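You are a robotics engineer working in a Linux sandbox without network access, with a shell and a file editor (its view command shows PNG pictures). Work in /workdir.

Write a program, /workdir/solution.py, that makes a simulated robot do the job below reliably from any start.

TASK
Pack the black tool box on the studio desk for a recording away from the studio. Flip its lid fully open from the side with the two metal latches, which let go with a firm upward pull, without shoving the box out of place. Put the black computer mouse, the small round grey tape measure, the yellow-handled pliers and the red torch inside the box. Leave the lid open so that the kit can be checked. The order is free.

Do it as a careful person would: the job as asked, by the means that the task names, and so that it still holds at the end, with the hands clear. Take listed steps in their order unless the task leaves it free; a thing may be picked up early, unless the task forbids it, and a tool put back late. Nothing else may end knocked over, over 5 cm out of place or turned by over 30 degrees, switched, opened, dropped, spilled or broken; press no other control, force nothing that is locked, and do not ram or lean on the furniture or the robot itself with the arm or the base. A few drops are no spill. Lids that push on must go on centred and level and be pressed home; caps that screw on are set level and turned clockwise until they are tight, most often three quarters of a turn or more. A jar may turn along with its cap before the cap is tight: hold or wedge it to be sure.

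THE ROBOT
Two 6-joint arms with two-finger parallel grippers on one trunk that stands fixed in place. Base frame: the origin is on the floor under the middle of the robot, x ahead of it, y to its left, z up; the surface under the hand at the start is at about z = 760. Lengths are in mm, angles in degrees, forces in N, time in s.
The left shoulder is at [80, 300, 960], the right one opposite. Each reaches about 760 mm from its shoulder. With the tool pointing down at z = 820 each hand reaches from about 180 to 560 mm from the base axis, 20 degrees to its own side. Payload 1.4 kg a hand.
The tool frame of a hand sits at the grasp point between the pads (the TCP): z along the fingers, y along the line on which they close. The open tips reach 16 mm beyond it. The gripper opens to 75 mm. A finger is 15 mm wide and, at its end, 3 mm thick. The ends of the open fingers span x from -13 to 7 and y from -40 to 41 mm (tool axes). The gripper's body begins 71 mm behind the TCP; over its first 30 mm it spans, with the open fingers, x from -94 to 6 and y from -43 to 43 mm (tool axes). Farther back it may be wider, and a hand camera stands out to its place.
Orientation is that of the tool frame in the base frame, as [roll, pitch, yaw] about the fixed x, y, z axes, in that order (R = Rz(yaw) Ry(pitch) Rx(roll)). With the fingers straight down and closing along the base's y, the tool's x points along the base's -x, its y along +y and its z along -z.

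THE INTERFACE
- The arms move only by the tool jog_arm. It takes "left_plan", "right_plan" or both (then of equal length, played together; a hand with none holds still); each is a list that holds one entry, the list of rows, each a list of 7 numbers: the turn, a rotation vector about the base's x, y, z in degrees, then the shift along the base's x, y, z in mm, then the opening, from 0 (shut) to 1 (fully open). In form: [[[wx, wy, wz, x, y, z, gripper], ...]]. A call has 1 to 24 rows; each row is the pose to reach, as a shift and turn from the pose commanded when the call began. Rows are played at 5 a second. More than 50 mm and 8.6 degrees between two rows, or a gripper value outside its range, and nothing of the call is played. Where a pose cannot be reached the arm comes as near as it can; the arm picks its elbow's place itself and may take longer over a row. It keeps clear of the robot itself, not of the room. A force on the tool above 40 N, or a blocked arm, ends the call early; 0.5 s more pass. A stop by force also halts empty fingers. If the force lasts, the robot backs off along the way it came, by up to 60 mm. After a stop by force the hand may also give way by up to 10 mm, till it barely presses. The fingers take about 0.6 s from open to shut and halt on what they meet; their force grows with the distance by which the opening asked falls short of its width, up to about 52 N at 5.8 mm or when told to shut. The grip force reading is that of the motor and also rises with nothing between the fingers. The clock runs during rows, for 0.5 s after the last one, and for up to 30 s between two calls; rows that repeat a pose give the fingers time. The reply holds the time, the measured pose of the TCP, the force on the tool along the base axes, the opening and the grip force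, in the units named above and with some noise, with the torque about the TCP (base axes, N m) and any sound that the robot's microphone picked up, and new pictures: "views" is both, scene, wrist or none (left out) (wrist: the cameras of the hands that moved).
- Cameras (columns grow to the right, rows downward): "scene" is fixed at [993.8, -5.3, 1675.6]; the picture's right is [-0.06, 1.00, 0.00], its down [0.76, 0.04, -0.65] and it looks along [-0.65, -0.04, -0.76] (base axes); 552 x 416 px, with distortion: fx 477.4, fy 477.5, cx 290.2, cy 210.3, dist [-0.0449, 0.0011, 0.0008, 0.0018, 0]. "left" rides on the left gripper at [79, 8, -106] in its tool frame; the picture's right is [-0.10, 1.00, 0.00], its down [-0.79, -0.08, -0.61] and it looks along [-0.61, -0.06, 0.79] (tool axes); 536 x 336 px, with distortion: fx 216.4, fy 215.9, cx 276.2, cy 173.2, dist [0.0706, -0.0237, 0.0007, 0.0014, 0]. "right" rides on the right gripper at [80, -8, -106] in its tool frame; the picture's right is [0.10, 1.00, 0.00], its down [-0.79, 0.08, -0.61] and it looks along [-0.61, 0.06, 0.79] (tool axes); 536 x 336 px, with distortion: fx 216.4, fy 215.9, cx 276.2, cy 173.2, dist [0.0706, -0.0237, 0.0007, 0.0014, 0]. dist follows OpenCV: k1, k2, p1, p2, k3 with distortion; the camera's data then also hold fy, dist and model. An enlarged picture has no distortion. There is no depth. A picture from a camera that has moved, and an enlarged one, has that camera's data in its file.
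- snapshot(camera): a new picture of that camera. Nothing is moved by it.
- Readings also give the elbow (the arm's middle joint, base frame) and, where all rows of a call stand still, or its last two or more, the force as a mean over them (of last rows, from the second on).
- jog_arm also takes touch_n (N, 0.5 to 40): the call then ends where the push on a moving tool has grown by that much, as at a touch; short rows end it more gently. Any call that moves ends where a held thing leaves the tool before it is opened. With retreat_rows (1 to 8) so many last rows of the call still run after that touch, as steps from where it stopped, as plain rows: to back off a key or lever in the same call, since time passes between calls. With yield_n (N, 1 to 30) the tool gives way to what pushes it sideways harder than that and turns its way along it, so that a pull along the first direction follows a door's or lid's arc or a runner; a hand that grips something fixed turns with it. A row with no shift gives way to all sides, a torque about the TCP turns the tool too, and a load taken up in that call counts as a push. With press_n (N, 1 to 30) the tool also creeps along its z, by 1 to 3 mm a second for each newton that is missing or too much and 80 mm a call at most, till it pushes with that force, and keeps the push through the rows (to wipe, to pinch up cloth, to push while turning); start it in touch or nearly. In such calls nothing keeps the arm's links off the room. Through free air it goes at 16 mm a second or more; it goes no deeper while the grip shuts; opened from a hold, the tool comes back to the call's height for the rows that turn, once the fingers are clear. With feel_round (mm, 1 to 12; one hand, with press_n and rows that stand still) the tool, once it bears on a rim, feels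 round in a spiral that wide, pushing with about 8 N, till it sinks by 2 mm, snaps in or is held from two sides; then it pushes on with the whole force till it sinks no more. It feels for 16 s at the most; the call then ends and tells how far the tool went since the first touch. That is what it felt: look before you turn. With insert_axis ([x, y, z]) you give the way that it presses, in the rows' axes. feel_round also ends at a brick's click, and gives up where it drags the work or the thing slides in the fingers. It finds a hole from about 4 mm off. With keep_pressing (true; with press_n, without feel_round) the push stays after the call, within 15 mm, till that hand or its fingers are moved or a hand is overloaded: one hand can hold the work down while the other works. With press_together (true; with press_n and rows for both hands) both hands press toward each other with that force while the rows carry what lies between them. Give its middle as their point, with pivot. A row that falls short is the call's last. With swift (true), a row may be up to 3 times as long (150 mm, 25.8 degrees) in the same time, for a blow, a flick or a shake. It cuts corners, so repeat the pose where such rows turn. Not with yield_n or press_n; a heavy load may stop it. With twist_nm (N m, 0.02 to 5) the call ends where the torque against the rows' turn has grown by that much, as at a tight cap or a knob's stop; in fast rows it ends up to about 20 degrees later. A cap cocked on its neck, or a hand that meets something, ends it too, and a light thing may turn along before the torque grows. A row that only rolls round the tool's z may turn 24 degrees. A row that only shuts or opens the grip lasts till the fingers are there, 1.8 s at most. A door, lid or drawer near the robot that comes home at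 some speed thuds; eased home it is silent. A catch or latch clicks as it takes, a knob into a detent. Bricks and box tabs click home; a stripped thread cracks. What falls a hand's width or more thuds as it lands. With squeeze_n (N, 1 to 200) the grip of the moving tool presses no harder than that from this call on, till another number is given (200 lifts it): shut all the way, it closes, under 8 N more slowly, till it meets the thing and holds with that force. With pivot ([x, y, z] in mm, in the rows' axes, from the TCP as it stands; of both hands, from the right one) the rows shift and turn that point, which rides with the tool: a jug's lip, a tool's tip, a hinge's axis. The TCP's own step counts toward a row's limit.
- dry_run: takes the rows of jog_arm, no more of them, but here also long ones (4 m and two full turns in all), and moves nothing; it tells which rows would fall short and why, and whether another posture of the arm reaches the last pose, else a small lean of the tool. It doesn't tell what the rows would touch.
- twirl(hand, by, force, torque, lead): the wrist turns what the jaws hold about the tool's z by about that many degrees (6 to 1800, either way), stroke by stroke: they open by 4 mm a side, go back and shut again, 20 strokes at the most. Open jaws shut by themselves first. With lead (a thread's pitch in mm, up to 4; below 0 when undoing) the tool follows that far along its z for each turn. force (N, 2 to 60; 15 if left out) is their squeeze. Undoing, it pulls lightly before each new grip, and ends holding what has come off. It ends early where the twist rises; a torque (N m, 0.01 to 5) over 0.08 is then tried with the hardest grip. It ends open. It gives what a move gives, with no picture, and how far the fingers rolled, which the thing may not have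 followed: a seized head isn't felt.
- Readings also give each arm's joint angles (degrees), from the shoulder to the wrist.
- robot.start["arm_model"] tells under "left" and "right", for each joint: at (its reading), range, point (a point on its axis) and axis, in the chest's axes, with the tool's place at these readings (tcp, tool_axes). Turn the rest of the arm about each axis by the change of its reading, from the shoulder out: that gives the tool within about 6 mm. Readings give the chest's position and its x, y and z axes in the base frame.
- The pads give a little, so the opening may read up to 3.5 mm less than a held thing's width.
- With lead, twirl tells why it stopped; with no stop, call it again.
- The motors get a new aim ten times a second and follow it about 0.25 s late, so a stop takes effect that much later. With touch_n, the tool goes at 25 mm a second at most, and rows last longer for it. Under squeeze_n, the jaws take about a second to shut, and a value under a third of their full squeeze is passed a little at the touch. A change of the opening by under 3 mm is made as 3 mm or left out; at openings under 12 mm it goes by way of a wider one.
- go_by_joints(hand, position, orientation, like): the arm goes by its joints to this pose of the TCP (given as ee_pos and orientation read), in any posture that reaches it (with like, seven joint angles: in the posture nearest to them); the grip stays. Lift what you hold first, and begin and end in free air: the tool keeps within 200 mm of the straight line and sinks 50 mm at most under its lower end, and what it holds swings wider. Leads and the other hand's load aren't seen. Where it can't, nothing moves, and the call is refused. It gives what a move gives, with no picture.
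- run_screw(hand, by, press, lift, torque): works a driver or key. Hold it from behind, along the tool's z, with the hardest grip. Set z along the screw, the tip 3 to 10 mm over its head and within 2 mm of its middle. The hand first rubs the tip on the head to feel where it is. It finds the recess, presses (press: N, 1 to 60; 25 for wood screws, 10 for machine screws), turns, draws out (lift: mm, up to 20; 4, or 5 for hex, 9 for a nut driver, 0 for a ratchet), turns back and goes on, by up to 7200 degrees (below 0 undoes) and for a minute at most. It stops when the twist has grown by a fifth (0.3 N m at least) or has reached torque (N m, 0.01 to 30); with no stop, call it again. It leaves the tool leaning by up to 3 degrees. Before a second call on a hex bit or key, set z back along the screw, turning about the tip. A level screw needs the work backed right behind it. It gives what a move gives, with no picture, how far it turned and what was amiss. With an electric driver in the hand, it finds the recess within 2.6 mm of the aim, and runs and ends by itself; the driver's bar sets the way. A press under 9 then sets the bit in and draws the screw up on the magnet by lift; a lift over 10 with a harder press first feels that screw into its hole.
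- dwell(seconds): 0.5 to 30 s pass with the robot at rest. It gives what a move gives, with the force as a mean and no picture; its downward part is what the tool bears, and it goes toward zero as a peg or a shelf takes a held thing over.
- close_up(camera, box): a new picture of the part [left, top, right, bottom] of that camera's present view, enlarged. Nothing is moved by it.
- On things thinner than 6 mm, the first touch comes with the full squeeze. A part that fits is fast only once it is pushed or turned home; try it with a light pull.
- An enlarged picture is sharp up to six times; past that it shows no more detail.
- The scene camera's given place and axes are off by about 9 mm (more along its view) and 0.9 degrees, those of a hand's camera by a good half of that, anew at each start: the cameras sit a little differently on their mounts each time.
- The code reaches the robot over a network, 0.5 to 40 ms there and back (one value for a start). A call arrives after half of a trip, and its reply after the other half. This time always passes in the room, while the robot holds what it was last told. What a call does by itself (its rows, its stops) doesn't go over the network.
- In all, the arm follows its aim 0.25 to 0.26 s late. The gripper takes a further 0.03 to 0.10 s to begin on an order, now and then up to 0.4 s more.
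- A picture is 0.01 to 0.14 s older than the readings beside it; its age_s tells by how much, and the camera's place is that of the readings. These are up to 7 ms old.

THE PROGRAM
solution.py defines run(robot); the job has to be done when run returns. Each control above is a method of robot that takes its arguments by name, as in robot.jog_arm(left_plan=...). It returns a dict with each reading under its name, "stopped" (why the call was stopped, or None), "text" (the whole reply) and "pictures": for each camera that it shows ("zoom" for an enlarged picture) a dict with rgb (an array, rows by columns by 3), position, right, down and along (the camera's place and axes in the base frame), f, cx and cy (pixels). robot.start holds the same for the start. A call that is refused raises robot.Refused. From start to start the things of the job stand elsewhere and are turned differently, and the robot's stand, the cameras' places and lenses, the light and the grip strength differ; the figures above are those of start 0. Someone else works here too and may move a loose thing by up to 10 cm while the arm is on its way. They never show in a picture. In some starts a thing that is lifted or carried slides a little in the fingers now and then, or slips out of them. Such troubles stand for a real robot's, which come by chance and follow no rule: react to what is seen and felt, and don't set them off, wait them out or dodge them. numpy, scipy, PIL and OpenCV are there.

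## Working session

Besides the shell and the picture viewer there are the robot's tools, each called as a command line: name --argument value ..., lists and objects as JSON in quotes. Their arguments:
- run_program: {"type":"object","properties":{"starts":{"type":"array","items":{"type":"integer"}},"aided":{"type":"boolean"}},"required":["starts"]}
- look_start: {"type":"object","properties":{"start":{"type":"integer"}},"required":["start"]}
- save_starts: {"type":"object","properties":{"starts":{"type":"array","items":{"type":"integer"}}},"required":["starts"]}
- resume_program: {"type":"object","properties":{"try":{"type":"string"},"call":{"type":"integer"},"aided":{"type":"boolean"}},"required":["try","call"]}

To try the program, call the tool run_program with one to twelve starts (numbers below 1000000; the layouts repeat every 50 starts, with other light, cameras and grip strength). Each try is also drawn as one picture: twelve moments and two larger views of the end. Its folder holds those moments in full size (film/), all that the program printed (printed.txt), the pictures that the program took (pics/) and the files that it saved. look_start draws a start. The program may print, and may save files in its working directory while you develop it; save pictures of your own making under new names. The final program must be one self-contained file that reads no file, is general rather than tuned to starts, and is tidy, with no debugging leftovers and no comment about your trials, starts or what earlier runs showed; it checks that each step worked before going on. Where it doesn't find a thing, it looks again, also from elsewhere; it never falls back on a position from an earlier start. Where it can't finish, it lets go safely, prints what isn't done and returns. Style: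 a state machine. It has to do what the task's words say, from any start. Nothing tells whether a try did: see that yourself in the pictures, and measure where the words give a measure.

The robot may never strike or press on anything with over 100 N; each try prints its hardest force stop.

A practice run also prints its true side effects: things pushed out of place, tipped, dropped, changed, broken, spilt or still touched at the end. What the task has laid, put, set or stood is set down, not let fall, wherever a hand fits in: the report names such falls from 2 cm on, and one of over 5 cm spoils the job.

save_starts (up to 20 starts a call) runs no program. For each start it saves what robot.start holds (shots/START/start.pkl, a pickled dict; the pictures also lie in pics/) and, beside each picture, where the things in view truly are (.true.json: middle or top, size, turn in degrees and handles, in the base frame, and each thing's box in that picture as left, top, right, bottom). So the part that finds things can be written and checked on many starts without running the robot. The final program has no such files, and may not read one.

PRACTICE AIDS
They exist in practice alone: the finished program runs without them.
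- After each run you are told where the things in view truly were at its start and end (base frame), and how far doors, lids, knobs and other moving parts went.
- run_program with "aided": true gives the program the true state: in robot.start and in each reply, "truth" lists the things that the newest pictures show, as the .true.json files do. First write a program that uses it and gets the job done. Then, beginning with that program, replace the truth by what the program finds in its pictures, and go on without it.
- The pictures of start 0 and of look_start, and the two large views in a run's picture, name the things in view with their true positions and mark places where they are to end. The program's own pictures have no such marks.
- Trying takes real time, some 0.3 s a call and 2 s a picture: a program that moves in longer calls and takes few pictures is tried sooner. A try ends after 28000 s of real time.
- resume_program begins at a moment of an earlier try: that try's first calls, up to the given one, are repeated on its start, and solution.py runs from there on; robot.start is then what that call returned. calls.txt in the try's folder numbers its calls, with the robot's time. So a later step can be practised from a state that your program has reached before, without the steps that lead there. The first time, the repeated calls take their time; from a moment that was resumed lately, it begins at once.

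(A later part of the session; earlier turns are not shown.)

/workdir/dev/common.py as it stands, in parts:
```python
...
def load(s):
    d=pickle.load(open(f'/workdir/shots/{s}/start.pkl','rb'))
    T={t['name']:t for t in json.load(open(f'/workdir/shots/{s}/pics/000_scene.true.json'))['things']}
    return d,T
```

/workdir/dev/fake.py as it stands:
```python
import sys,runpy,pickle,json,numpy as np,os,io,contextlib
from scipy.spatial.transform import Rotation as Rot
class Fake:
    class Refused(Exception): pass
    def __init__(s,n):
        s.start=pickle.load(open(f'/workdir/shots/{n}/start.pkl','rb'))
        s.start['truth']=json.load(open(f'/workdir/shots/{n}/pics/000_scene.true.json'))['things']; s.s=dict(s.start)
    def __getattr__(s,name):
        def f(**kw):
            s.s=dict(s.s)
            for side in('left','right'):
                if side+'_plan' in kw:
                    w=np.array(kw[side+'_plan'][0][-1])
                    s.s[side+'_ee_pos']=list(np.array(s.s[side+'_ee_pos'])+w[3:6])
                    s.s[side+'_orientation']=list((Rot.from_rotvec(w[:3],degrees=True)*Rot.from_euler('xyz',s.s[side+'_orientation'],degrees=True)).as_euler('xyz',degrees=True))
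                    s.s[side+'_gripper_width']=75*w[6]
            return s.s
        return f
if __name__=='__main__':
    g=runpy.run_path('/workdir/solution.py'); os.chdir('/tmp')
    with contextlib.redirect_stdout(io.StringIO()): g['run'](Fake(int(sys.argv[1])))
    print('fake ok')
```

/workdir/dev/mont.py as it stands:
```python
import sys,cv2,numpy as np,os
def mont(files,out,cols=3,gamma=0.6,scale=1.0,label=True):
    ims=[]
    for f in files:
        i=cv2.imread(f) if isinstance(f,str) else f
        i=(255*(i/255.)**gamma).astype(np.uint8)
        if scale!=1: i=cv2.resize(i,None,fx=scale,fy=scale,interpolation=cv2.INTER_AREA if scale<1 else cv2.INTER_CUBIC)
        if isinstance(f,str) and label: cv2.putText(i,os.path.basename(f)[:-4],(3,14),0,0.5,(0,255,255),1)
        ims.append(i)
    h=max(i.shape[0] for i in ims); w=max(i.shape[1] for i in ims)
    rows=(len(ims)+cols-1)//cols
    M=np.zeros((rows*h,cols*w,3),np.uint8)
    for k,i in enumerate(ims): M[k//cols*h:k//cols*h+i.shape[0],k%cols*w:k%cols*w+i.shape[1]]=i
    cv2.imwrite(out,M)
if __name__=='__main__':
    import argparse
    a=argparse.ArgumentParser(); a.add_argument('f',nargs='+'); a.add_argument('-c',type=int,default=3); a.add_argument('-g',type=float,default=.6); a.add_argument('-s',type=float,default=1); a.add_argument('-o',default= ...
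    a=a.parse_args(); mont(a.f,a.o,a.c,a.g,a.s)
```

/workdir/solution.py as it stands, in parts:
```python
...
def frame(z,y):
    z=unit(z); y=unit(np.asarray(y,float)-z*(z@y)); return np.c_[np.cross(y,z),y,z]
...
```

```bash
cd /workdir; cat > dev/p1_kin.py <<'E'
import cv2
import numpy as np
from scipy.spatial.transform import Rotation

DESK = 760.0
UP = np.array([0.0, 0.0, 1.0])
SIDES = {"left": 1.0, "right": -1.0}


# ---------------------------------------------------------------- geometry

def unit(v):
    v = np.asarray(v, float)
    return v / np.maximum(np.linalg.norm(v, axis=-1, keepdims=True), 1e-9)


def turn(axis, degrees):
    """Rotation matrix (or a stack of them) about an axis."""
    vectors = np.multiply.outer(np.asarray(degrees, float), unit(axis))
    return Rotation.from_rotvec(vectors.reshape(-1, 3), degrees=True).as_matrix().reshape(vectors.shape[:-1] + (3, 3))


def rotvec(matrix):
    return Rotation.from_matrix(matrix).as_rotvec(degrees=True)


def rotmat(vector):
    return Rotation.from_rotvec(vector, degrees=True).as_matrix()


def wrap(degrees, period=360.0):
    return (degrees + period / 2) % period - period / 2


def tool_axes(yaw, tilt=0.0, lean=0.0):
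    """Fingers down with the camera behind them, seen along `yaw`; `tilt` swings
    the fingers forward about the closing line, `lean` swings them sideways."""
    return turn(UP, yaw) @ turn([1, 0, 0], lean) @ turn([0, -1, 0], tilt) @ np.diag([-1.0, 1.0, -1.0])


def grid(*axes):
    return np.stack(np.meshgrid(*axes, indexing="ij"), -1).reshape(-1, len(axes)).astype(float)


# -------------------------------------------------------------- kinematics
# Joints: base yaw, shoulder, elbow, wrist pitch, wrist yaw, roll (degrees).

Q_LOW = np.array([-120.0, -88.0, 2.0, -88.0, -88.0, -118.0])
Q_HIGH = np.array([120.0, 118.0, 175.0, 88.0, 88.0, 118.0])
SHOULDER, UPPER_ARM, FOREARM, WRIST, HAND, CRANK = 20.0, 264.0, 252.2, 74.0, 166.3, 44.0
FOREARM_BEND = np.arctan2(60.0, 245.0)


def arm_base(side):
    return np.array([60.0, 300.0 * SIDES[side], 960.0])


def forward(side, q):
    """TCP, tool axes and the points (shoulder, elbow, wrist, wrist centre, wrist motor)."""
    yaw, shoulder, elbow, pitch, swing, roll = np.moveaxis(np.radians(q), -1, 0)[..., None]
    out = np.concatenate([np.cos(yaw), np.sin(yaw), 0 * yaw], -1)
    across = np.cross(UP, out)

    def along(angle):
        return np.sin(angle) * out + np.cos(angle) * UP

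    slope = shoulder + elbow + pitch
    p_shoulder = arm_base(side) + SHOULDER * out
    p_elbow = p_shoulder + UPPER_ARM * along(shoulder)
    p_wrist = p_elbow + FOREARM * along(shoulder + elbow - FOREARM_BEND)
    p_centre = p_wrist + WRIST * along(slope)
    z = np.cos(swing) * along(slope) + np.sin(swing) * across
    x0 = along(slope + np.pi / 2)
    x = np.cos(roll) * x0 + np.sin(roll) * np.cross(z, x0)
    points = np.stack([p_shoulder, p_elbow, p_wrist, p_centre, p_centre - 42 * x0], -2)
    return p_centre + HAND * z + CRANK * x, np.stack([x, np.cross(z, x), z], -1), points


def inverse(side, p, axes):
    """Joint angles for a tool pose (or a stack of them); NaN where it is out of reach."""
    x, z = axes[..., 0], axes[..., 2]
    w = p - HAND * z - CRANK * x - arm_base(side)
    x, z = np.broadcast_to(x, w.shape), np.broadcast_to(z, w.shape)
    yaw = np.arctan2(w[..., 1], w[..., 0])
    out = np.stack([np.cos(yaw), np.sin(yaw), 0 * yaw], -1)
    swing = np.arcsin(np.clip((z * np.cross(UP, out)).sum(-1), -1, 1))
    slope = np.arctan2((z * out).sum(-1), z[..., 2]) % (2 * np.pi)
    r = (w * out).sum(-1) - WRIST * np.sin(slope) - SHOULDER
    h = w[..., 2] - WRIST * np.cos(slope)
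    cosine = (r * r + h * h - UPPER_ARM ** 2 - FOREARM ** 2) / (2 * UPPER_ARM * FOREARM)
    bend = np.arccos(np.where(abs(cosine) <= 1, cosine, np.nan))
    shoulder = np.arctan2(r, h) - np.arctan2(FOREARM * np.sin(bend), UPPER_ARM + FOREARM * cosine)
    elbow = bend + FOREARM_BEND
    x0 = np.cos(slope)[..., None] * out - np.sin(slope)[..., None] * UP
    roll = np.arctan2((x * np.cross(z, x0)).sum(-1), (x * x0).sum(-1))
    return np.degrees(np.stack([yaw, shoulder, elbow, slope - shoulder - elbow, swing, roll], -1))


def joint_room(q):
    """Degrees left to the nearest joint limit or to the stretched elbow."""
    room = np.minimum(q - Q_LOW, Q_HIGH - q).min(-1)
    return np.nan_to_num(np.minimum(room, (q[..., 2] - 25.0) / 2), nan=-99.0)


# -------------------------------------------------------------- collisions

class Solid:
    """A box with rounded edges; with zero half sizes also a capsule or a ball."""

    def __init__(self, centre, half=(0, 0, 0), axes=np.eye(3), radius=0.0):
        self.centre, self.half = np.asarray(centre, float), np.asarray(half, float)
        self.axes, self.radius = axes, radius

    def distance(self, points):
        d = abs((points - self.centre) @ self.axes) - self.half
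        outside = np.maximum(d, 0)
        return np.sqrt((outside * outside).sum(-1)) + np.minimum(d.max(-1), 0) - self.radius


DESK_TOP = Solid([700, 0, DESK - 100], [1500, 1500, 100])
CHEST = Solid([50, 0, 835], [128, 445, 40])
MAST = Solid([0, 0, 1300], [0, 0, 450], radius=40)


def hand_balls(opening):
    """Balls (x, y, z, radius) in the tool frame that cover fingers, body and camera."""
    finger = [(3, 12, 4), (-4, 12, 4), (1, 1, 5), (-7, 1, 5), (-14, 1, 5), (-1, -14, 7), (-13, -14, 7),
              (-25, -14, 7), (-3, -30, 9), (-20, -30, 9), (-37, -30, 9), (-5, -48, 11), (-28, -48, 11),
              (-51, -48, 11), (-6, -66, 12), (-32, -66, 12), (-58, -66, 12), (-83, -66, 12)]
    balls = [(x, s * (opening / 2 + r - 2), z, r) for x, z, r in finger for s in (-1, 1)]
    balls += [(x, y, -88, 19) for x in (-12, -44, -76) for y in (-27, 0, 27)]
    balls += [(-44, 0, -120, 35), (0, 0, -128, 11), (22, 0, -122, 11), (44, 0, -116, 11), (80, 0, -108, 26)]
    return np.array(balls, float)


def arm_balls(side, q, hand):
    """Centres (..., n, 3) and radii (n) of balls over the whole arm; `hand` are those in the tool frame."""
    tcp, axes, points = forward(side, q)
    mix = [(1 - t, t, 0, 0, 0) for t in (0.5, 0.75, 1.0)] + [(0, 1 - t, t, 0, 0) for t in np.linspace(0.14, 1, 7)]
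    mix += [(0, 0, 0.5, 0.5, 0), (0, 0, 0, 1, 0), (0, 0, 0, 0, 1)]
    centres = [tcp[..., None, :] + hand[:, :3] @ np.swapaxes(axes, -1, -2), np.array(mix) @ points]
    return np.concatenate(centres, -2), np.concatenate([hand[:, 3], np.full(len(mix), 40.0)])


def clearance(side, q, hand, solids):
    """Smallest gap in mm between the arm and the solids, for each posture."""
    centres, radii = arm_balls(side, np.nan_to_num(q), hand)
    gaps = [(solid.distance(centres) - radii).min(-1) for solid in solids]
    return np.where(np.isnan(q).any(-1), -99.0, np.min(gaps, 0))


Q_WEIGHT = np.array([1.0, 1.0, 0.8, 0.6, 0.5, 0.3])


def joint_line(a, b, step=2.0):
    count = int(np.linalg.norm((b - a) * Q_WEIGHT) / step) + 1
    return a + (b - a) * np.linspace(0, 1, count + 1)[:, None]


def find_path(start, goal, is_free, rng, rounds=1500):
    """Corners of a free path in joint space (two random trees, then short cuts), or None."""
    def passable(a, b):
        return is_free(joint_line(a, b)).all()

    if passable(start, goal):
        return [start, goal]
    trees = [([start], [None]), ([goal], [None])]

    def grow(tree, target):
        nodes, parents = tree
        near = int(np.argmin(np.linalg.norm((np.array(nodes) - target) * Q_WEIGHT, axis=1)))
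        line = joint_line(nodes[near], target)
        free = np.append(is_free(line), False)
        reach = int(np.argmin(free)) - 1
        if reach > 0:
            nodes.append(line[reach] if reach == len(line) - 1 else line[(reach + 1) * 2 // 3])
            parents.append(near)
        return reach > 0, reach == len(line) - 1

    def branch(tree):
        nodes, parents = tree
        index, out = len(nodes) - 1, []
        while index is not None:
            out.append(nodes[index])
            index = parents[index]
        return out

    for i in range(rounds):
        middle = start + (goal - start) * rng.uniform()
        spread = np.array([15, 25, 25, 30, 20, 20]) * (0.5 + min(i / 150, 1.5))
        target = np.clip(middle + rng.normal(size=6) * spread, Q_LOW + 5, Q_HIGH - 5)
        first, second = trees[i % 2], trees[1 - i % 2]
        if grow(first, target)[0] and grow(second, first[0][-1])[1]:
            break
    else:
        return None
    path = branch(trees[0])[::-1] + branch(trees[1])[1:]
    for _ in range(40):
        i, j = sorted(rng.choice(len(path) - 1, 2))
        a = path[i] + (path[i + 1] - path[i]) * rng.uniform()
        b = path[j] + (path[j + 1] - path[j]) * rng.uniform()
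        if i < j and passable(a, b):
            path = path[:i + 1] + [a, b] + path[j + 1:]
    return path
E
cat > dev/probe_bot.py <<'E'

import pickle
np.set_printoptions(precision=1,suppress=True,linewidth=200)
def truth(r): return {t['name']:t for t in r.get('truth',[])}
def proj(p,X):
    d=np.array(X,float)-p['position']; z=d@p['along']
    return np.stack([p['cx']+p['f']*(d@p['right'])/z,p['cy']+p['f']*(d@p['down'])/z],-1)
class Bot:
    def __init__(s,robot):
        s.r=robot; s.last=robot.start; s.grip={k:1.0 for k in SIDES}; s.log=[]; s.aim={k:s.pose(k) for k in SIDES}; s.rng=np.random.default_rng(0); s.solids=[]
    def pose(s,side):
        return np.array(s.last[side+'_ee_pos'],float),Rotation.from_euler('xyz',s.last[side+'_orientation'],degrees=True).as_matrix()
    def q(s,side): return inverse(side,*s.pose(side))
    def call(s,name,**kw):
        r=getattr(s.r,name)(**kw)
        if 'left_ee_pos' in r: s.last=r
        s.log.append((name,kw,dict(r))); return r
    def play(s,side,poses,grip=None,views='none',**kw):
        if grip is not None: s.grip[side]=grip
        for i in range(0,len(poses),24):
            p0,R0=s.aim[side]
            rows=[[*rotvec(R@R0.T),*(p-p0),s.grip[side]] for p,R in poses[i:i+24]]
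            r=s.call('jog_arm',**{side+'_plan':[np.round(rows,3).tolist()]},views=views if i+24>=len(poses) else 'none',**kw)
            s.aim[side]=poses[i:i+24][-1]
            if r['stopped']: print('STOP',r['stopped']); s.aim[side]=s.pose(side); break
        return r
    def line(s,side,p,R=None,step=40,astep=7,**kw):
        p0,R0=s.aim[side]; p=np.array(p,float); R=R0 if R is None else R
        w=rotvec(R@R0.T)
        n=int(max(np.linalg.norm(p-p0)/step,np.linalg.norm(w)/astep))+1
        return s.play(side,[(p0+(p-p0)*t,rotmat(w*t)@R0) for t in np.arange(1,n+1)/n],**kw)
    def world(s,side):
        o='left' if side=='right' else 'right'
        c,r=arm_balls(o,s.q(o),np.array([(-20,0,-20,55),(-44,0,-90,70),(70,0,-108,35)],float))
        return [DESK_TOP,CHEST,MAST]+s.solids+[Solid(a,radius=b) for a,b in zip(c,r)]
    def go(s,side,q1,margin=35,**kw):
        q0=inverse(side,*s.aim[side]); W=s.world(side); H=hand_balls(75*s.grip[side])
        m=min(margin,clearance(side,np.array([q0,q1]),H,W).min()-2)
        path=find_path(q0,q1,lambda q:(clearance(side,q,H,W)>m)&(joint_room(q)>0),s.rng)
        if path is None: print('no path'); return None
        Q=np.vstack([joint_line(a,b,.5)[1:] for a,b in zip(path,path[1:])]); P,R,_=forward(side,Q)
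        out=[]; last=s.aim[side]
        for i in range(len(Q)):
            if i==len(Q)-1 or np.linalg.norm(P[i+1]-last[0])>42 or np.linalg.norm(rotvec(R[i+1]@last[1].T))>8:
                last=(P[i],R[i]); out.append(last)
        return s.play(side,out+[out[-1]],**kw)
    def zoom(s,cam,pic,X,h):
        u=proj(pic,X); H,W=pic['rgb'].shape[:2]; v=h*H/W
        u=[np.clip(u[0],h,W-h),np.clip(u[1],v,H-v)]
        return s.call('close_up',camera=cam,box=[int(u[0]-h),int(u[1]-v),int(u[0]+h),int(u[1]+v)])
    def save(s): pickle.dump((dict(s.r.start),s.log),open('log.pkl','wb'))
E
cat dev/p1_kin.py dev/probe_bot.py > solution.py; cat >> solution.py <<'E'
def run(robot):
    b=Bot(robot); T=truth(robot.start); sc=robot.start['pictures']['scene']
    B=T['tool box']; c=np.array(B['centre']); b.rng=np.random.default_rng(int(c[0]))
    b.solids=[Solid([c[0],c[1],860],[200,108,100],turn(UP,B['yaw'])),Solid([600,0,760],[450,900,100]),Solid([670,480,860],[130,130,120])]
    try:
        for S in SIDES:
            p,R=b.pose(S); b.line(S,[p[0],p[1],max(p[2],990)],views='wrist')
        for S in SIDES:
            b.go(S,np.array([30*SIDES[S],-10,90,75,0,0.]))
        b.call('snapshot',camera='scene')
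        b.zoom('scene',sc,c+[0,0,40],140)
        for n in ('computer mouse','tape measure','pliers','torch'):
            if n in T: b.zoom('scene',sc,T[n]['centre'],60)
        for S in SIDES:
            H=hand_balls(75); W=b.world(S); qs=[]
            tg=[c+[0,0,60]]*7+[np.array(T[n]['centre']) for n in (('tape measure','torch') if S=='left' else ('computer mouse','computer mouse','pliers','torch','tape measure')) if n in T]
            for X in tg:
                q=b.rng.uniform([-70,-40,40,0,-50,-100],[70,60,130,85,50,100],(6000,6))
                P,R,_=forward(S,q); cam=P+R@[80,0,-106]; d=X-cam; l=np.einsum('nij,ni->nj',R,unit(d))
                g=(l@unit([-.3,0,.95])>.97)&(np.linalg.norm(d,axis=1)>(300 if X[2]>850 else 220))&(np.linalg.norm(d,axis=1)<520)&(joint_room(q)>3)&(d[:,2]<-150)
                q=q[g]
                q=q[clearance(S,q,H,W)>40] if len(q) else q
                if len(q): qs.append(q[0])
            for q in sorted(qs,key=lambda q:q[5]):
                b.go(S,q,views='wrist')
            b.go(S,np.array([30*SIDES[S],-10,90,75,0,0.]))
    finally: b.save()
E
time python3 dev/fake.py 1; python3 dev/fake.py 3
```

```text
fake ok
fake ok
real	0m1.062s
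user	0m1.210s
sys	0m0.045s
```

run_program --starts '[1,3,10,22]' --aided true

```text
start 1: the program ran to its end; ended at 71 s after 33 calls; force stops 0; side effects: none; picture: runs/015_start1/film.png
truly, at the start (base frame, mm): tool box lid middle [559.0, 10.0, 927.0], turned to -0.0 degrees (shut 0.0, open 105.0); computer mouse middle [595.0, -352.0, 779.0], turned 137.0 degrees; tool box middle [560.0, 10.0, 821.0], turned -90.0 degrees; tape measure middle [307.0, 227.0, 793.0], turned -88.0 degrees; pliers middle [407.0, -267.0, 768.0], turned 20.0 degrees; torch middle [342.0, -70.0, 782.0], turned 150.0 degrees; notepad middle [480.0, 430.0, 764.0], turned -90.0 degrees; tumbler middle [590.0, -510.0, 806.0], turned -90.0 degrees; water bottle middle [690.0, 390.0, 866.0], turned -90.0 degrees; lid middle [690.0, 390.0, 970.0], turned -90.0 degrees; controller play key middle [770.0, -318.0, 794.0], slid to -0.0 (shut 0.0, open 3.0); controller record key middle [770.0, -284.0, 794.0], slid to -0.0 (shut 0.0, open 3.0); controller stop key middle [770.0, -352.0, 794.0], slid to -0.0 (shut 0.0, open 3.0); controller arm key middle [770.0, -250.0, 794.0], slid to -0.0 (shut 0.0, open 3.0); controller undo key middle [770.0, -386.0, 794.0], slid to -0.0 (shut 0.0, open 3.0); mug middle [620.0, -630.0, 807.0], turned -30.0 degrees
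truly, at the end (base frame, mm): tool box lid middle [559.0, 10.0, 927.0], turned to -0.0 degrees (shut 0.0, open 105.0); computer mouse middle [595.0, -352.0, 779.0], turned 137.0 degrees; tool box middle [560.0, 10.0, 821.0], turned -90.0 degrees; tape measure middle [307.0, 227.0, 793.0], turned -88.0 degrees; pliers middle [407.0, -267.0, 768.0], turned 20.0 degrees; torch middle [342.0, -70.0, 782.0], turned 150.0 degrees; notepad middle [480.0, 430.0, 764.0], turned -90.0 degrees; lid middle [690.0, 390.0, 970.0], turned -90.0 degrees; tumbler middle [590.0, -510.0, 806.0], turned -90.0 degrees
truly, parts that move: tool box lid turns from 0 (shut) to 105 (open) degrees: -0 at the start, -0 to -0 on the way, -0 at the end; controller play key slides from 0 (shut) to 3 (open) mm: -0 at the start, -0 to -0 on the way, -0 at the end; controller record key slides from 0 (shut) to 3 (open) mm: -0 at the start, -0 to -0 on the way, -0 at the end; controller stop key slides from 0 (shut) to 3 (open) mm: -0 at the start, -0 to -0 on the way, -0 at the end; controller arm key slides from 0 (shut) to 3 (open) mm: -0 at the start, -0 to -0 on the way, -0 at the end; controller undo key slides from 0 (shut) to 3 (open) mm: -0 at the start, -0 to -0 on the way, -0 at the end; controller bounce key slides from 0 (shut) to 3 (open) mm: -0 at the start, -0 to -0 on the way, -0 at the end

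start 3: the program ran to its end; ended at 67 s after 33 calls; force stops 0; side effects: none; picture: runs/015_start3/film.png
truly, at the start (base frame, mm): tool box lid middle [499.0, 205.0, 927.0], turned to -0.0 degrees (shut 0.0, open 105.0); computer mouse middle [556.0, -205.0, 779.0], turned 80.0 degrees; tool box middle [498.0, 205.0, 821.0], turned 92.0 degrees; tape measure middle [310.0, 192.0, 793.0], turned -117.0 degrees; pliers middle [376.0, -199.0, 768.0], turned 67.0 degrees; torch middle [285.0, 21.0, 782.0], turned 63.0 degrees; tumbler middle [540.0, -360.0, 806.0], turned -90.0 degrees; mug middle [570.0, -480.0, 807.0], turned -30.0 degrees; controller bounce key middle [720.0, -270.0, 794.0], slid to -0.0 (shut 0.0, open 3.0); controller undo key middle [720.0, -236.0, 794.0], slid to -0.0 (shut 0.0, open 3.0); controller stop key middle [720.0, -202.0, 794.0], slid to -0.0 (shut 0.0, open 3.0); controller play key middle [720.0, -168.0, 794.0], slid to -0.0 (shut 0.0, open 3.0); controller record key middle [720.0, -134.0, 794.0], slid to -0.0 (shut 0.0, open 3.0); notepad middle [430.0, 580.0, 764.0], turned -90.0 degrees; transport controller middle [760.0, -220.0, 775.0], turned -90.0 degrees; controller arm key middle [720.0, -100.0, 794.0], slid to -0.0 (shut 0.0, open 3.0)
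truly, at the end (base frame, mm): tool box lid middle [499.0, 205.0, 927.0], turned to -0.0 degrees (shut 0.0, open 105.0); computer mouse middle [556.0, -205.0, 779.0], turned 80.0 degrees; tool box middle [498.0, 205.0, 821.0], turned 92.0 degrees; tape measure middle [310.0, 192.0, 793.0], turned -117.0 degrees; pliers middle [376.0, -199.0, 768.0], turned 67.0 degrees; torch middle [285.0, 21.0, 782.0], turned 63.0 degrees; notepad middle [430.0, 580.0, 764.0], turned -90.0 degrees; lid middle [640.0, 540.0, 970.0], turned -90.0 degrees; tumbler middle [540.0, -360.0, 806.0], turned -90.0 degrees; mug middle [570.0, -480.0, 807.0], turned -30.0 degrees; water bottle middle [640.0, 540.0, 866.0], turned -90.0 degrees
truly, parts that move: tool box lid turns from 0 (shut) to 105 (open) degrees: -0 at the start, -0 to -0 on the way, -0 at the end; controller bounce key slides from 0 (shut) to 3 (open) mm: -0 at the start, -0 to -0 on the way, -0 at the end; controller undo key slides from 0 (shut) to 3 (open) mm: -0 at the start, -0 to -0 on the way, -0 at the end; controller stop key slides from 0 (shut) to 3 (open) mm: -0 at the start, -0 to -0 on the way, -0 at the end; controller play key slides from 0 (shut) to 3 (open) mm: -0 at the start, -0 to -0 on the way, -0 at the end; controller record key slides from 0 (shut) to 3 (open) mm: -0 at the start, -0 to -0 on the way, -0 at the end; controller arm key slides from 0 (shut) to 3 (open) mm: -0 at the start, -0 to -0 on the way, -0 at the end; controller level fader slides from 0 (shut) to 70 (open) mm: 35 at the start, 35 to 35 on the way, 35 at the end

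start 10: the program ran to its end; ended at 57 s after 33 calls; force stops 0; side effects: none; picture: runs/015_start10/film.png
truly, at the start (base frame, mm): tool box lid middle [644.0, 82.0, 927.0], turned to -0.0 degrees (shut 0.0, open 105.0); computer mouse middle [558.0, -233.0, 779.0], turned -156.0 degrees; tool box middle [643.0, 82.0, 821.0], turned 99.0 degrees; tape measure middle [379.0, 162.0, 793.0], turned 20.0 degrees; pliers middle [342.0, -336.0, 768.0], turned -80.0 degrees; torch middle [408.0, 29.0, 782.0], turned -87.0 degrees; notepad middle [480.0, 480.0, 764.0], turned -90.0 degrees; tumbler middle [590.0, -460.0, 806.0], turned -90.0 degrees; water bottle middle [690.0, 440.0, 866.0], turned -90.0 degrees; mug middle [620.0, -580.0, 807.0], turned -30.0 degrees; controller stop key middle [770.0, -302.0, 794.0], slid to -0.0 (shut 0.0, open 3.0); controller play key middle [770.0, -268.0, 794.0], slid to -0.0 (shut 0.0, open 3.0); controller undo key middle [770.0, -336.0, 794.0], slid to -0.0 (shut 0.0, open 3.0); controller record key middle [770.0, -234.0, 794.0], slid to -0.0 (shut 0.0, open 3.0); controller bounce key middle [770.0, -370.0, 794.0], slid to -0.0 (shut 0.0, open 3.0); controller arm key middle [770.0, -200.0, 794.0], slid to -0.0 (shut 0.0, open 3.0)
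truly, at the end (base frame, mm): tool box lid middle [644.0, 82.0, 927.0], turned to -0.0 degrees (shut 0.0, open 105.0); computer mouse middle [558.0, -233.0, 779.0], turned -156.0 degrees; tool box middle [643.0, 82.0, 821.0], turned 99.0 degrees; tape measure middle [379.0, 162.0, 793.0], turned 20.0 degrees; pliers middle [342.0, -336.0, 768.0], turned -80.0 degrees; torch middle [408.0, 29.0, 782.0], turned -87.0 degrees; notepad middle [480.0, 480.0, 764.0], turned -90.0 degrees; tumbler middle [590.0, -460.0, 806.0], turned -90.0 degrees; mug middle [620.0, -580.0, 807.0], turned -30.0 degrees
truly, parts that move: tool box lid turns from 0 (shut) to 105 (open) degrees: -0 at the start, -0 to -0 on the way, -0 at the end; controller stop key slides from 0 (shut) to 3 (open) mm: -0 at the start, -0 to -0 on the way, -0 at the end; controller play key slides from 0 (shut) to 3 (open) mm: -0 at the start, -0 to -0 on the way, -0 at the end; controller undo key slides from 0 (shut) to 3 (open) mm: -0 at the start, -0 to -0 on the way, -0 at the end; controller record key slides from 0 (shut) to 3 (open) mm: -0 at the start, -0 to -0 on the way, -0 at the end; controller bounce key slides from 0 (shut) to 3 (open) mm: -0 at the start, -0 to -0 on the way, -0 at the end; controller arm key slides from 0 (shut) to 3 (open) mm: -0 at the start, -0 to -0 on the way, -0 at the end; interface speaker pair key slides from 0 (shut) to 3 (open) mm: -0 at the start, -0 to -0 on the way, -0 at the end

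start 22: the program ran to its end; ended at 69 s after 33 calls; force stops 0; side effects: none; picture: runs/015_start22/film.png
truly, at the start (base frame, mm): tool box lid middle [560.0, -15.0, 927.0], turned to -0.0 degrees (shut 0.0, open 105.0); computer mouse middle [543.0, -310.0, 779.0], turned -28.0 degrees; tool box middle [560.0, -16.0, 821.0], turned -179.0 degrees; tape measure middle [375.0, 254.0, 793.0], turned 89.0 degrees; pliers middle [396.0, -360.0, 768.0], turned 45.0 degrees; torch middle [306.0, -151.0, 782.0], turned 82.0 degrees; notepad middle [480.0, 480.0, 764.0], turned -90.0 degrees; tumbler middle [590.0, -460.0, 806.0], turned -90.0 degrees; water bottle middle [690.0, 440.0, 866.0], turned -90.0 degrees; mug middle [620.0, -580.0, 807.0], turned -30.0 degrees; controller stop key middle [770.0, -302.0, 794.0], slid to -0.0 (shut 0.0, open 3.0); controller play key middle [770.0, -268.0, 794.0], slid to -0.0 (shut 0.0, open 3.0); controller undo key middle [770.0, -336.0, 794.0], slid to -0.0 (shut 0.0, open 3.0); controller record key middle [770.0, -234.0, 794.0], slid to -0.0 (shut 0.0, open 3.0); controller bounce key middle [770.0, -370.0, 794.0], slid to -0.0 (shut 0.0, open 3.0); controller arm key middle [770.0, -200.0, 794.0], slid to -0.0 (shut 0.0, open 3.0)
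truly, at the end (base frame, mm): tool box lid middle [560.0, -15.0, 927.0], turned to -0.0 degrees (shut 0.0, open 105.0); computer mouse middle [543.0, -310.0, 779.0], turned -28.0 degrees; tool box middle [560.0, -16.0, 821.0], turned -179.0 degrees; tape measure middle [375.0, 254.0, 793.0], turned 89.0 degrees; pliers middle [396.0, -360.0, 768.0], turned 45.0 degrees; torch middle [306.0, -151.0, 782.0], turned 82.0 degrees; notepad middle [480.0, 480.0, 764.0], turned -90.0 degrees; tumbler middle [590.0, -460.0, 806.0], turned -90.0 degrees
truly, parts that move: tool box lid turns from 0 (shut) to 105 (open) degrees: -0 at the start, -0 to -0 on the way, -0 at the end; controller stop key slides from 0 (shut) to 3 (open) mm: -0 at the start, -0 to -0 on the way, -0 at the end; controller play key slides from 0 (shut) to 3 (open) mm: -0 at the start, -0 to -0 on the way, -0 at the end; controller undo key slides from 0 (shut) to 3 (open) mm: -0 at the start, -0 to -0 on the way, -0 at the end; controller record key slides from 0 (shut) to 3 (open) mm: -0 at the start, -0 to -0 on the way, -0 at the end; controller bounce key slides from 0 (shut) to 3 (open) mm: -0 at the start, -0 to -0 on the way, -0 at the end; controller arm key slides from 0 (shut) to 3 (open) mm: -0 at the start, -0 to -0 on the way, -0 at the end; interface mute key slides from 0 (shut) to 3 (open) mm: -0 at the start, -0 to -0 on the way, -0 at the end
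```

```bash
cd /workdir
python3 dev/mont.py $(ls runs/015_start3/pics/*_left.png | sed -n '3,8p') $(ls runs/015_start3/pics/*_right.png | sed -n '3,14p;' | head -6) -c 3 -g 0.6
```

```text
(no output)
```

View /workdir/view/v.png

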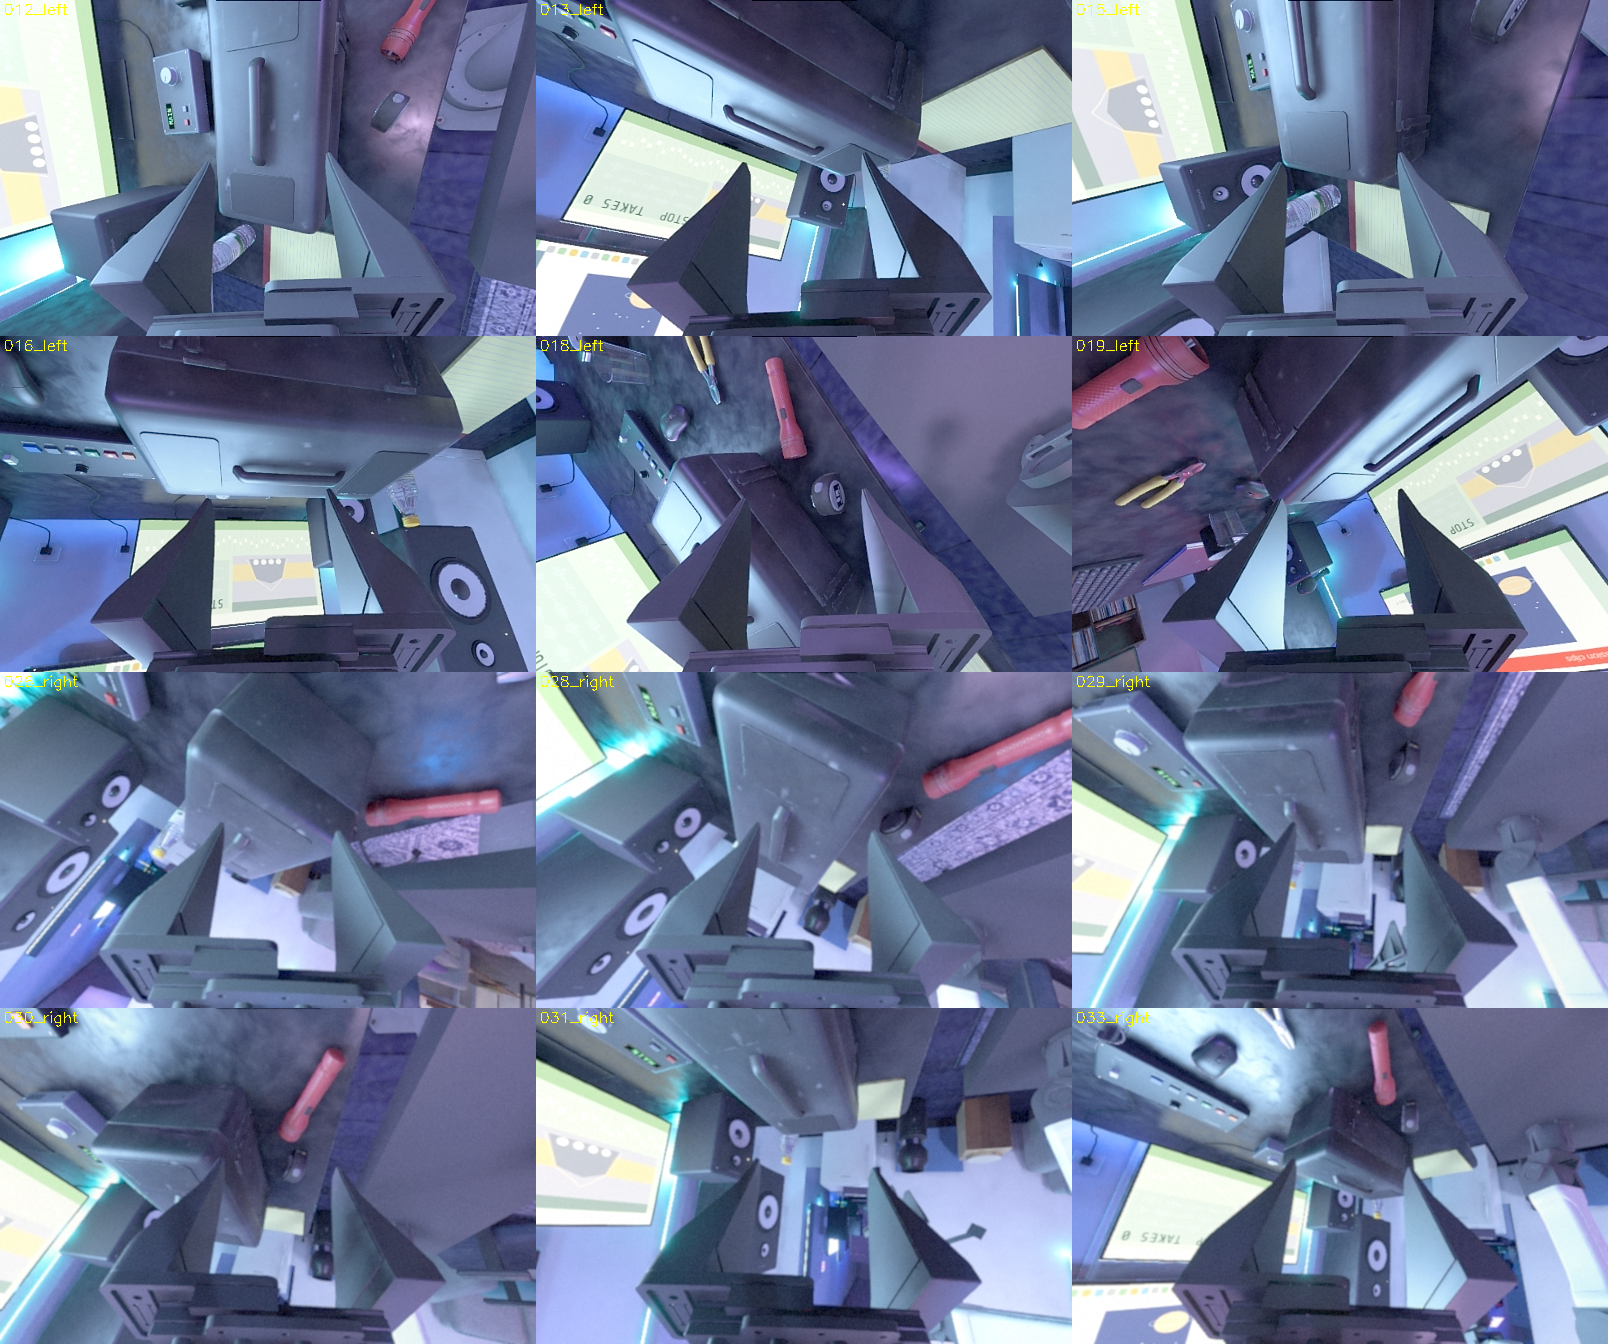

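```bash
cd /workdir/dev; cat > sfm.py <<'E'
import sys,pickle,itertools,os
from p1_kin import *
from scipy.optimize import least_squares
np.set_printoptions(precision=2,suppress=True,linewidth=200)
def rays(p,uv):
    K=np.array([[p['f'],0,p['cx']],[0,p.get('fy',p['f']),p['cy']],[0,0,1]])
    n=cv2.undistortPoints(uv.reshape(-1,1,2).astype(np.float64),K,p.get('dist',np.zeros(5))).reshape(-1,2)
    return unit(np.c_[n,np.ones(len(n))])
def views(run):
    st,log=pickle.load(open(run+'/log.pkl','rb')); V=[]; prev={}
    for r in [st]+[l[2] for l in log]:
        for S in SIDES:
            if S+'_ee_pos' not in r: continue
            P=np.array(r[S+'_ee_pos']); R=Rotation.from_euler('xyz',r[S+'_orientation'],degrees=True).as_matrix(); q=inverse(S,P,R)
            if S in r['pictures']:
                p=r['pictures'][S]; C=np.c_[p['right'],p['down'],p['along']]
                V.append(dict(S=S,p=p,q=q,mp=R.T@(p['position']-P),mR=R.T@C,dq=q-prev.get(S,q),truth=r.get('truth')))
            prev[S]=q
    return st,log,V
mask=np.full((336,536),255,np.uint8)
cv2.fillPoly(mask,[np.array([(222,138),(228,245),(315,245),(312,140),(338,140),(470,270),(440,336),(100,336),(80,260)])],0)
def match(V):
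    sift=cv2.SIFT_create(1500,contrastThreshold=0.015)
    for v in V:
        g=(255*(v['p']['rgb'].mean(2)/255)**.5).astype(np.uint8)
        k,d=sift.detectAndCompute(g,mask); d=np.sqrt(d/d.sum(1,keepdims=True)); v['d']=d; v['r']=rays(v['p'],np.array([x.pt for x in k]))
    M=[]
    for i,j in itertools.combinations(range(len(V)),2):
        D=np.sqrt(np.maximum(2-2*V[i]['d']@V[j]['d'].T,0)); a=D.argmin(1); s=np.partition(D,1,axis=1)
        g=(s[:,0]<.75*s[:,1])&(D.argmin(0)[a]==np.arange(len(a)))
        if g.sum()<12: continue
        A,B=V[i]['r'][g],V[j]['r'][a[g]]
        E,m=cv2.findEssentialMat(A[:,:2]/A[:,2:],B[:,:2]/B[:,2:],np.eye(3),cv2.RANSAC,.999,1.0/216)
        if E is None or m.sum()<12: continue
        m=m.ravel()>0; idx=np.where(m)[0][:60]
        M+= [(i,j,*A[k],*B[k]) for k in idx]
    return np.array(M)
def grav(S,q):
    """gravity torque (N m) on each joint for a rough mass model"""
    def U(q):
        P,R,pts=forward(S,q); z=pts[...,2]
        return 9.81e-3*(1.5*(z[...,0]+z[...,1])/2+1.0*(z[...,1]+z[...,2])/2+.45*z[...,2]+.4*z[...,4]+.75*(P+R@[-40,0,-100])[...,2])
    return -np.array([(U(q+e*.05)-U(q-e*.05))/np.radians(.1) for e in np.eye(6)]).T
def poses(V,x,kind):
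    P=np.zeros((len(V),3));C=np.zeros((len(V),3,3))
    for a,S in enumerate(SIDES):
        I=[i for i,v in enumerate(V) if v['S']==S]; y=x[a*30:a*30+30]
        q=np.array([V[i]['q'] for i in I]); t=np.array([V[i]['t'] for i in I]); dq=np.array([V[i]['dq'] for i in I])
        qq=q+y[:6]+y[12:18]*t+y[18:24]*np.tanh(t/.05)+y[24:30]*np.tanh(dq/2)
        p,R,_=forward(S,qq); P[I]=p+R@(V[I[0]]['mp']+y[6:9]); C[I]=R@rotmat(y[9:12])@V[I[0]]['mR']
    if len(x)>60:
        w=x[60:].reshape(-1,6); C=rotmat(w[:,:3])@C; P=P+w[:,3:]
    return P,C
def epi(M,P,C):
    i,j=M[:,0].astype(int),M[:,1].astype(int)
    a=np.einsum('nij,nj->ni',C[i],M[:,2:5]); b=np.einsum('nij,nj->ni',C[j],M[:,5:8]); t=unit(P[j]-P[i])
    na,nb=np.cross(t,a),np.cross(t,b)
    return 216*(na*b).sum(1)/np.sqrt((na*na).sum(1)+(nb*nb).sum(1))
if __name__=='__main__':
  for run in sys.argv[1:]:
    st,log,V=views(run); M=match(V)
    for v in V: v['t']=grav(v['S'],v['q'])
    print(run,len(V),len(M),np.bincount(M[:,:2].astype(int).ravel()))
    x=np.zeros(60)
    for name,sig in [('off',[3]*6+[4]*3+[.5]*3+[0]*18),('+flex',[3]*6+[4]*3+[.5]*3+[0]+[2]*5+[0]*12),('+lash',[3]*6+[4]*3+[.5]*3+[0]+[2]*5+[0]+[1]*5+[0]*6),('+dir',[3]*6+[4]*3+[.5]*3+[0]+[2]*5+[0]+[1]*5+[1]*6),('free',None)]:
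        if sig is None: s=np.r_[s,np.tile([1,1,1,2,2,2],len(V))]; x=np.r_[x,np.zeros(6*len(V))]
        else: s=np.array(sig*2,float)
        f=s>0
        for sc in ((15,5,2,.7) if name=='off' else (.7,)):
            def res(y):
                z=x.copy(); z[f]=y; e=epi(M,*poses(V,z,0)); return np.r_[np.sign(e)*np.sqrt(np.log1p((e/sc)**2)),y/s[f]]
            x[f]=least_squares(res,x[f],max_nfev=25).x
        e=abs(epi(M,*poses(V,x,0))); print(name,'med %.2f  <1px %.2f'%(np.median(e),(e<1).mean()))
        if name in('off','+dir'): print(x[:30]);print(x[30:60])
    print(np.sqrt((x[60:].reshape(-1,6)**2).mean(0)))
    pickle.dump((x,poses(V,x,0)),open(run+'/sfm.pkl','wb'))
E
time python3 sfm.py ../runs/015_start1 ../runs/015_start3 ../runs/015_start10 ../runs/015_start22
```

```text
../runs/015_start1 25 1030 [ 28  71  27 146 218 210 177 131 176 146 124  12  22  82   0   0  57  38  25  22  19 103   0 142  84]
off med 0.26  <1px 0.91
[-0.6   1.05 -1.43 -2.46 -1.    2.76  4.92  0.68  1.08 -0.53  0.17  0.06  0.    0.    0.    0.    0.    0.    0.    0.    0.    0.    0.    0.    0.    0.    0.    0.    0.    0.  ]
[-1.19  0.15  0.27 -1.56  0.99 -1.44 -1.72 -1.45  3.43 -0.16 -0.15  0.01  0.    0.    0.    0.    0.    0.    0.    0.    0.    0.    0.    0.    0.    0.    0.    0.    0.    0.  ]
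+flex med 0.22  <1px 0.91
+lash med 0.22  <1px 0.91
+dir med 0.17  <1px 0.92
[-0.6   0.76 -0.78 -2.68 -0.96  2.76  2.81  0.01  1.53 -0.55  0.33  0.08  0.    0.03 -0.    0.05 -0.56  0.05  0.    0.08 -0.09 -0.08  0.2   0.27 -0.13  0.02  0.01 -0.02 -0.04 -0.07]
[-1.39  0.27  0.3  -1.55  0.83 -1.24 -2.6  -0.62  5.21 -0.12  0.08 -0.01  0.    0.02 -0.04  0.44  0.15  0.03  0.    0.03  0.03 -0.13  0.27  0.16 -0.21  0.03 -0.01 -0.01 -0.07 -0.09]
free med 0.15  <1px 0.93
[0.15 0.26 0.16 0.47 0.4  0.42]
../runs/015_start3 25 669 [ 55  64 133  72  17  46  17  67  64  65  59   0  14  20  67 114  46  75  70  72  76  30  16  28  51]
off med 0.31  <1px 0.88
[-0.88 -0.19  0.86 -1.22  0.17  0.09  5.28  4.78  2.02  0.35 -0.35 -0.15  0.    0.    0.    0.    0.    0.    0.    0.    0.    0.    0.    0.    0.    0.    0.    0.    0.    0.  ]
[-0.09  0.36  0.41  1.74 -2.22 -2.29  3.78 -2.99 -5.42  0.02  0.21  0.03  0.    0.    0.    0.    0.    0.    0.    0.    0.    0.    0.    0.    0.    0.    0.    0.    0.    0.  ]
+flex med 0.29  <1px 0.91
+lash med 0.28  <1px 0.90
+dir med 0.21  <1px 0.93
[-1.15 -0.11  0.18 -2.28  0.12 -0.12  3.41  3.39  4.27  0.33 -0.28 -0.11  0.    0.05  0.32  0.41 -0.58  0.1   0.   -0.01  0.02 -0.23  0.06  0.52 -0.15 -0.01  0.12  0.27 -0.15  0.2 ]
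[-0.27  0.46 -0.01  0.68 -2.23 -1.98  4.16 -3.34 -0.88  0.04  0.11  0.05  0.    0.02  0.22  0.59  0.22 -0.06  0.   -0.2  -0.    0.17  0.23 -0.3  -0.19 -0.11 -0.12  0.05 -0.07 -0.03]
free med 0.18  <1px 0.94
[0.21 0.35 0.18 0.81 0.46 0.5 ]
../runs/015_start10 25 1260 [ 16  67  16  66   0 150 101 155 173 140  69 100 137 143  65  25  85  92 121  19  56 126 174 182 242]
off med 0.29  <1px 0.89
[-0.72  1.16  0.29  1.31  2.59  0.95  6.08  0.78 -1.12  0.04 -0.6   0.01  0.    0.    0.    0.    0.    0.    0.    0.    0.    0.    0.    0.    0.    0.    0.    0.    0.    0.  ]
[-1.3   0.9   0.75  1.56  3.6  -2.61  7.7  -1.74 -4.9  -0.15  0.02 -0.03  0.    0.    0.    0.    0.    0.    0.    0.    0.    0.    0.    0.    0.    0.    0.    0.    0.    0.  ]
+flex med 0.27  <1px 0.90
+lash med 0.26  <1px 0.90
+dir med 0.24  <1px 0.91
[-1.18  0.82  1.46  0.6   2.39  0.79  4.62  1.13  2.33 -0.03 -0.39 -0.01  0.    0.01 -0.16  0.77  1.2  -0.05  0.    0.09  0.16  0.07 -0.06 -0.29 -0.14 -0.05 -0.08 -0.04 -0.03 -0.03]
[-1.43 -0.21  1.19  1.48  3.55 -2.17  7.43 -1.21  1.02 -0.1   0.13 -0.04  0.    0.06  0.02  0.45  1.22  0.12  0.   -0.02  0.13 -0.02 -0.01  0.11 -0.02  0.01  0.06  0.01  0.01 -0.05]
free med 0.19  <1px 0.92
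[0.19 0.15 0.17 0.37 0.45 0.43]
../runs/015_start22 25 1002 [ 17  84  17 137 151 114   0  43  14  81  90  52  17 134   0 154 110  71  92  91 135  45  63 132 160]
off med 0.33  <1px 0.89
[-0.84 -0.06  0.85  0.27 -1.07  0.71  5.43 -5.42 -6.56 -0.46 -0.49  0.21  0.    0.    0.    0.    0.    0.    0.    0.    0.    0.    0.    0.    0.    0.    0.    0.    0.    0.  ]
[-0.27 -0.27  0.4   0.7  -0.1   1.07 -6.19 -2.41  0.19 -0.11  0.76  0.12  0.    0.    0.    0.    0.    0.    0.    0.    0.    0.    0.    0.    0.    0.    0.    0.    0.    0.  ]
+flex med 0.28  <1px 0.89
+lash med 0.28  <1px 0.90
+dir med 0.25  <1px 0.91
[ 0.08 -1.01  1.17 -0.7  -1.36  1.24  4.59 -4.76 -5.96 -0.35  0.19  0.2   0.    0.09  0.25 -0.72  0.78 -0.08  0.   -0.11  0.13 -0.05  0.01 -0.41 -0.15 -0.08  0.03 -0.09 -0.   -0.21]
[-0.06 -0.27  0.8   0.29 -0.16  1.15 -7.72 -2.25  3.82 -0.1   0.86  0.12  0.    0.04 -0.03  0.22  0.37 -0.04  0.   -0.03  0.09  0.23  0.13 -0.19 -0.16 -0.01 -0.05 -0.1  -0.14 -0.09]
free med 0.20  <1px 0.92
[0.22 0.16 0.17 0.36 0.69 0.46]
real	0m27.030s
user	0m49.301s
sys	0m0.762s
```

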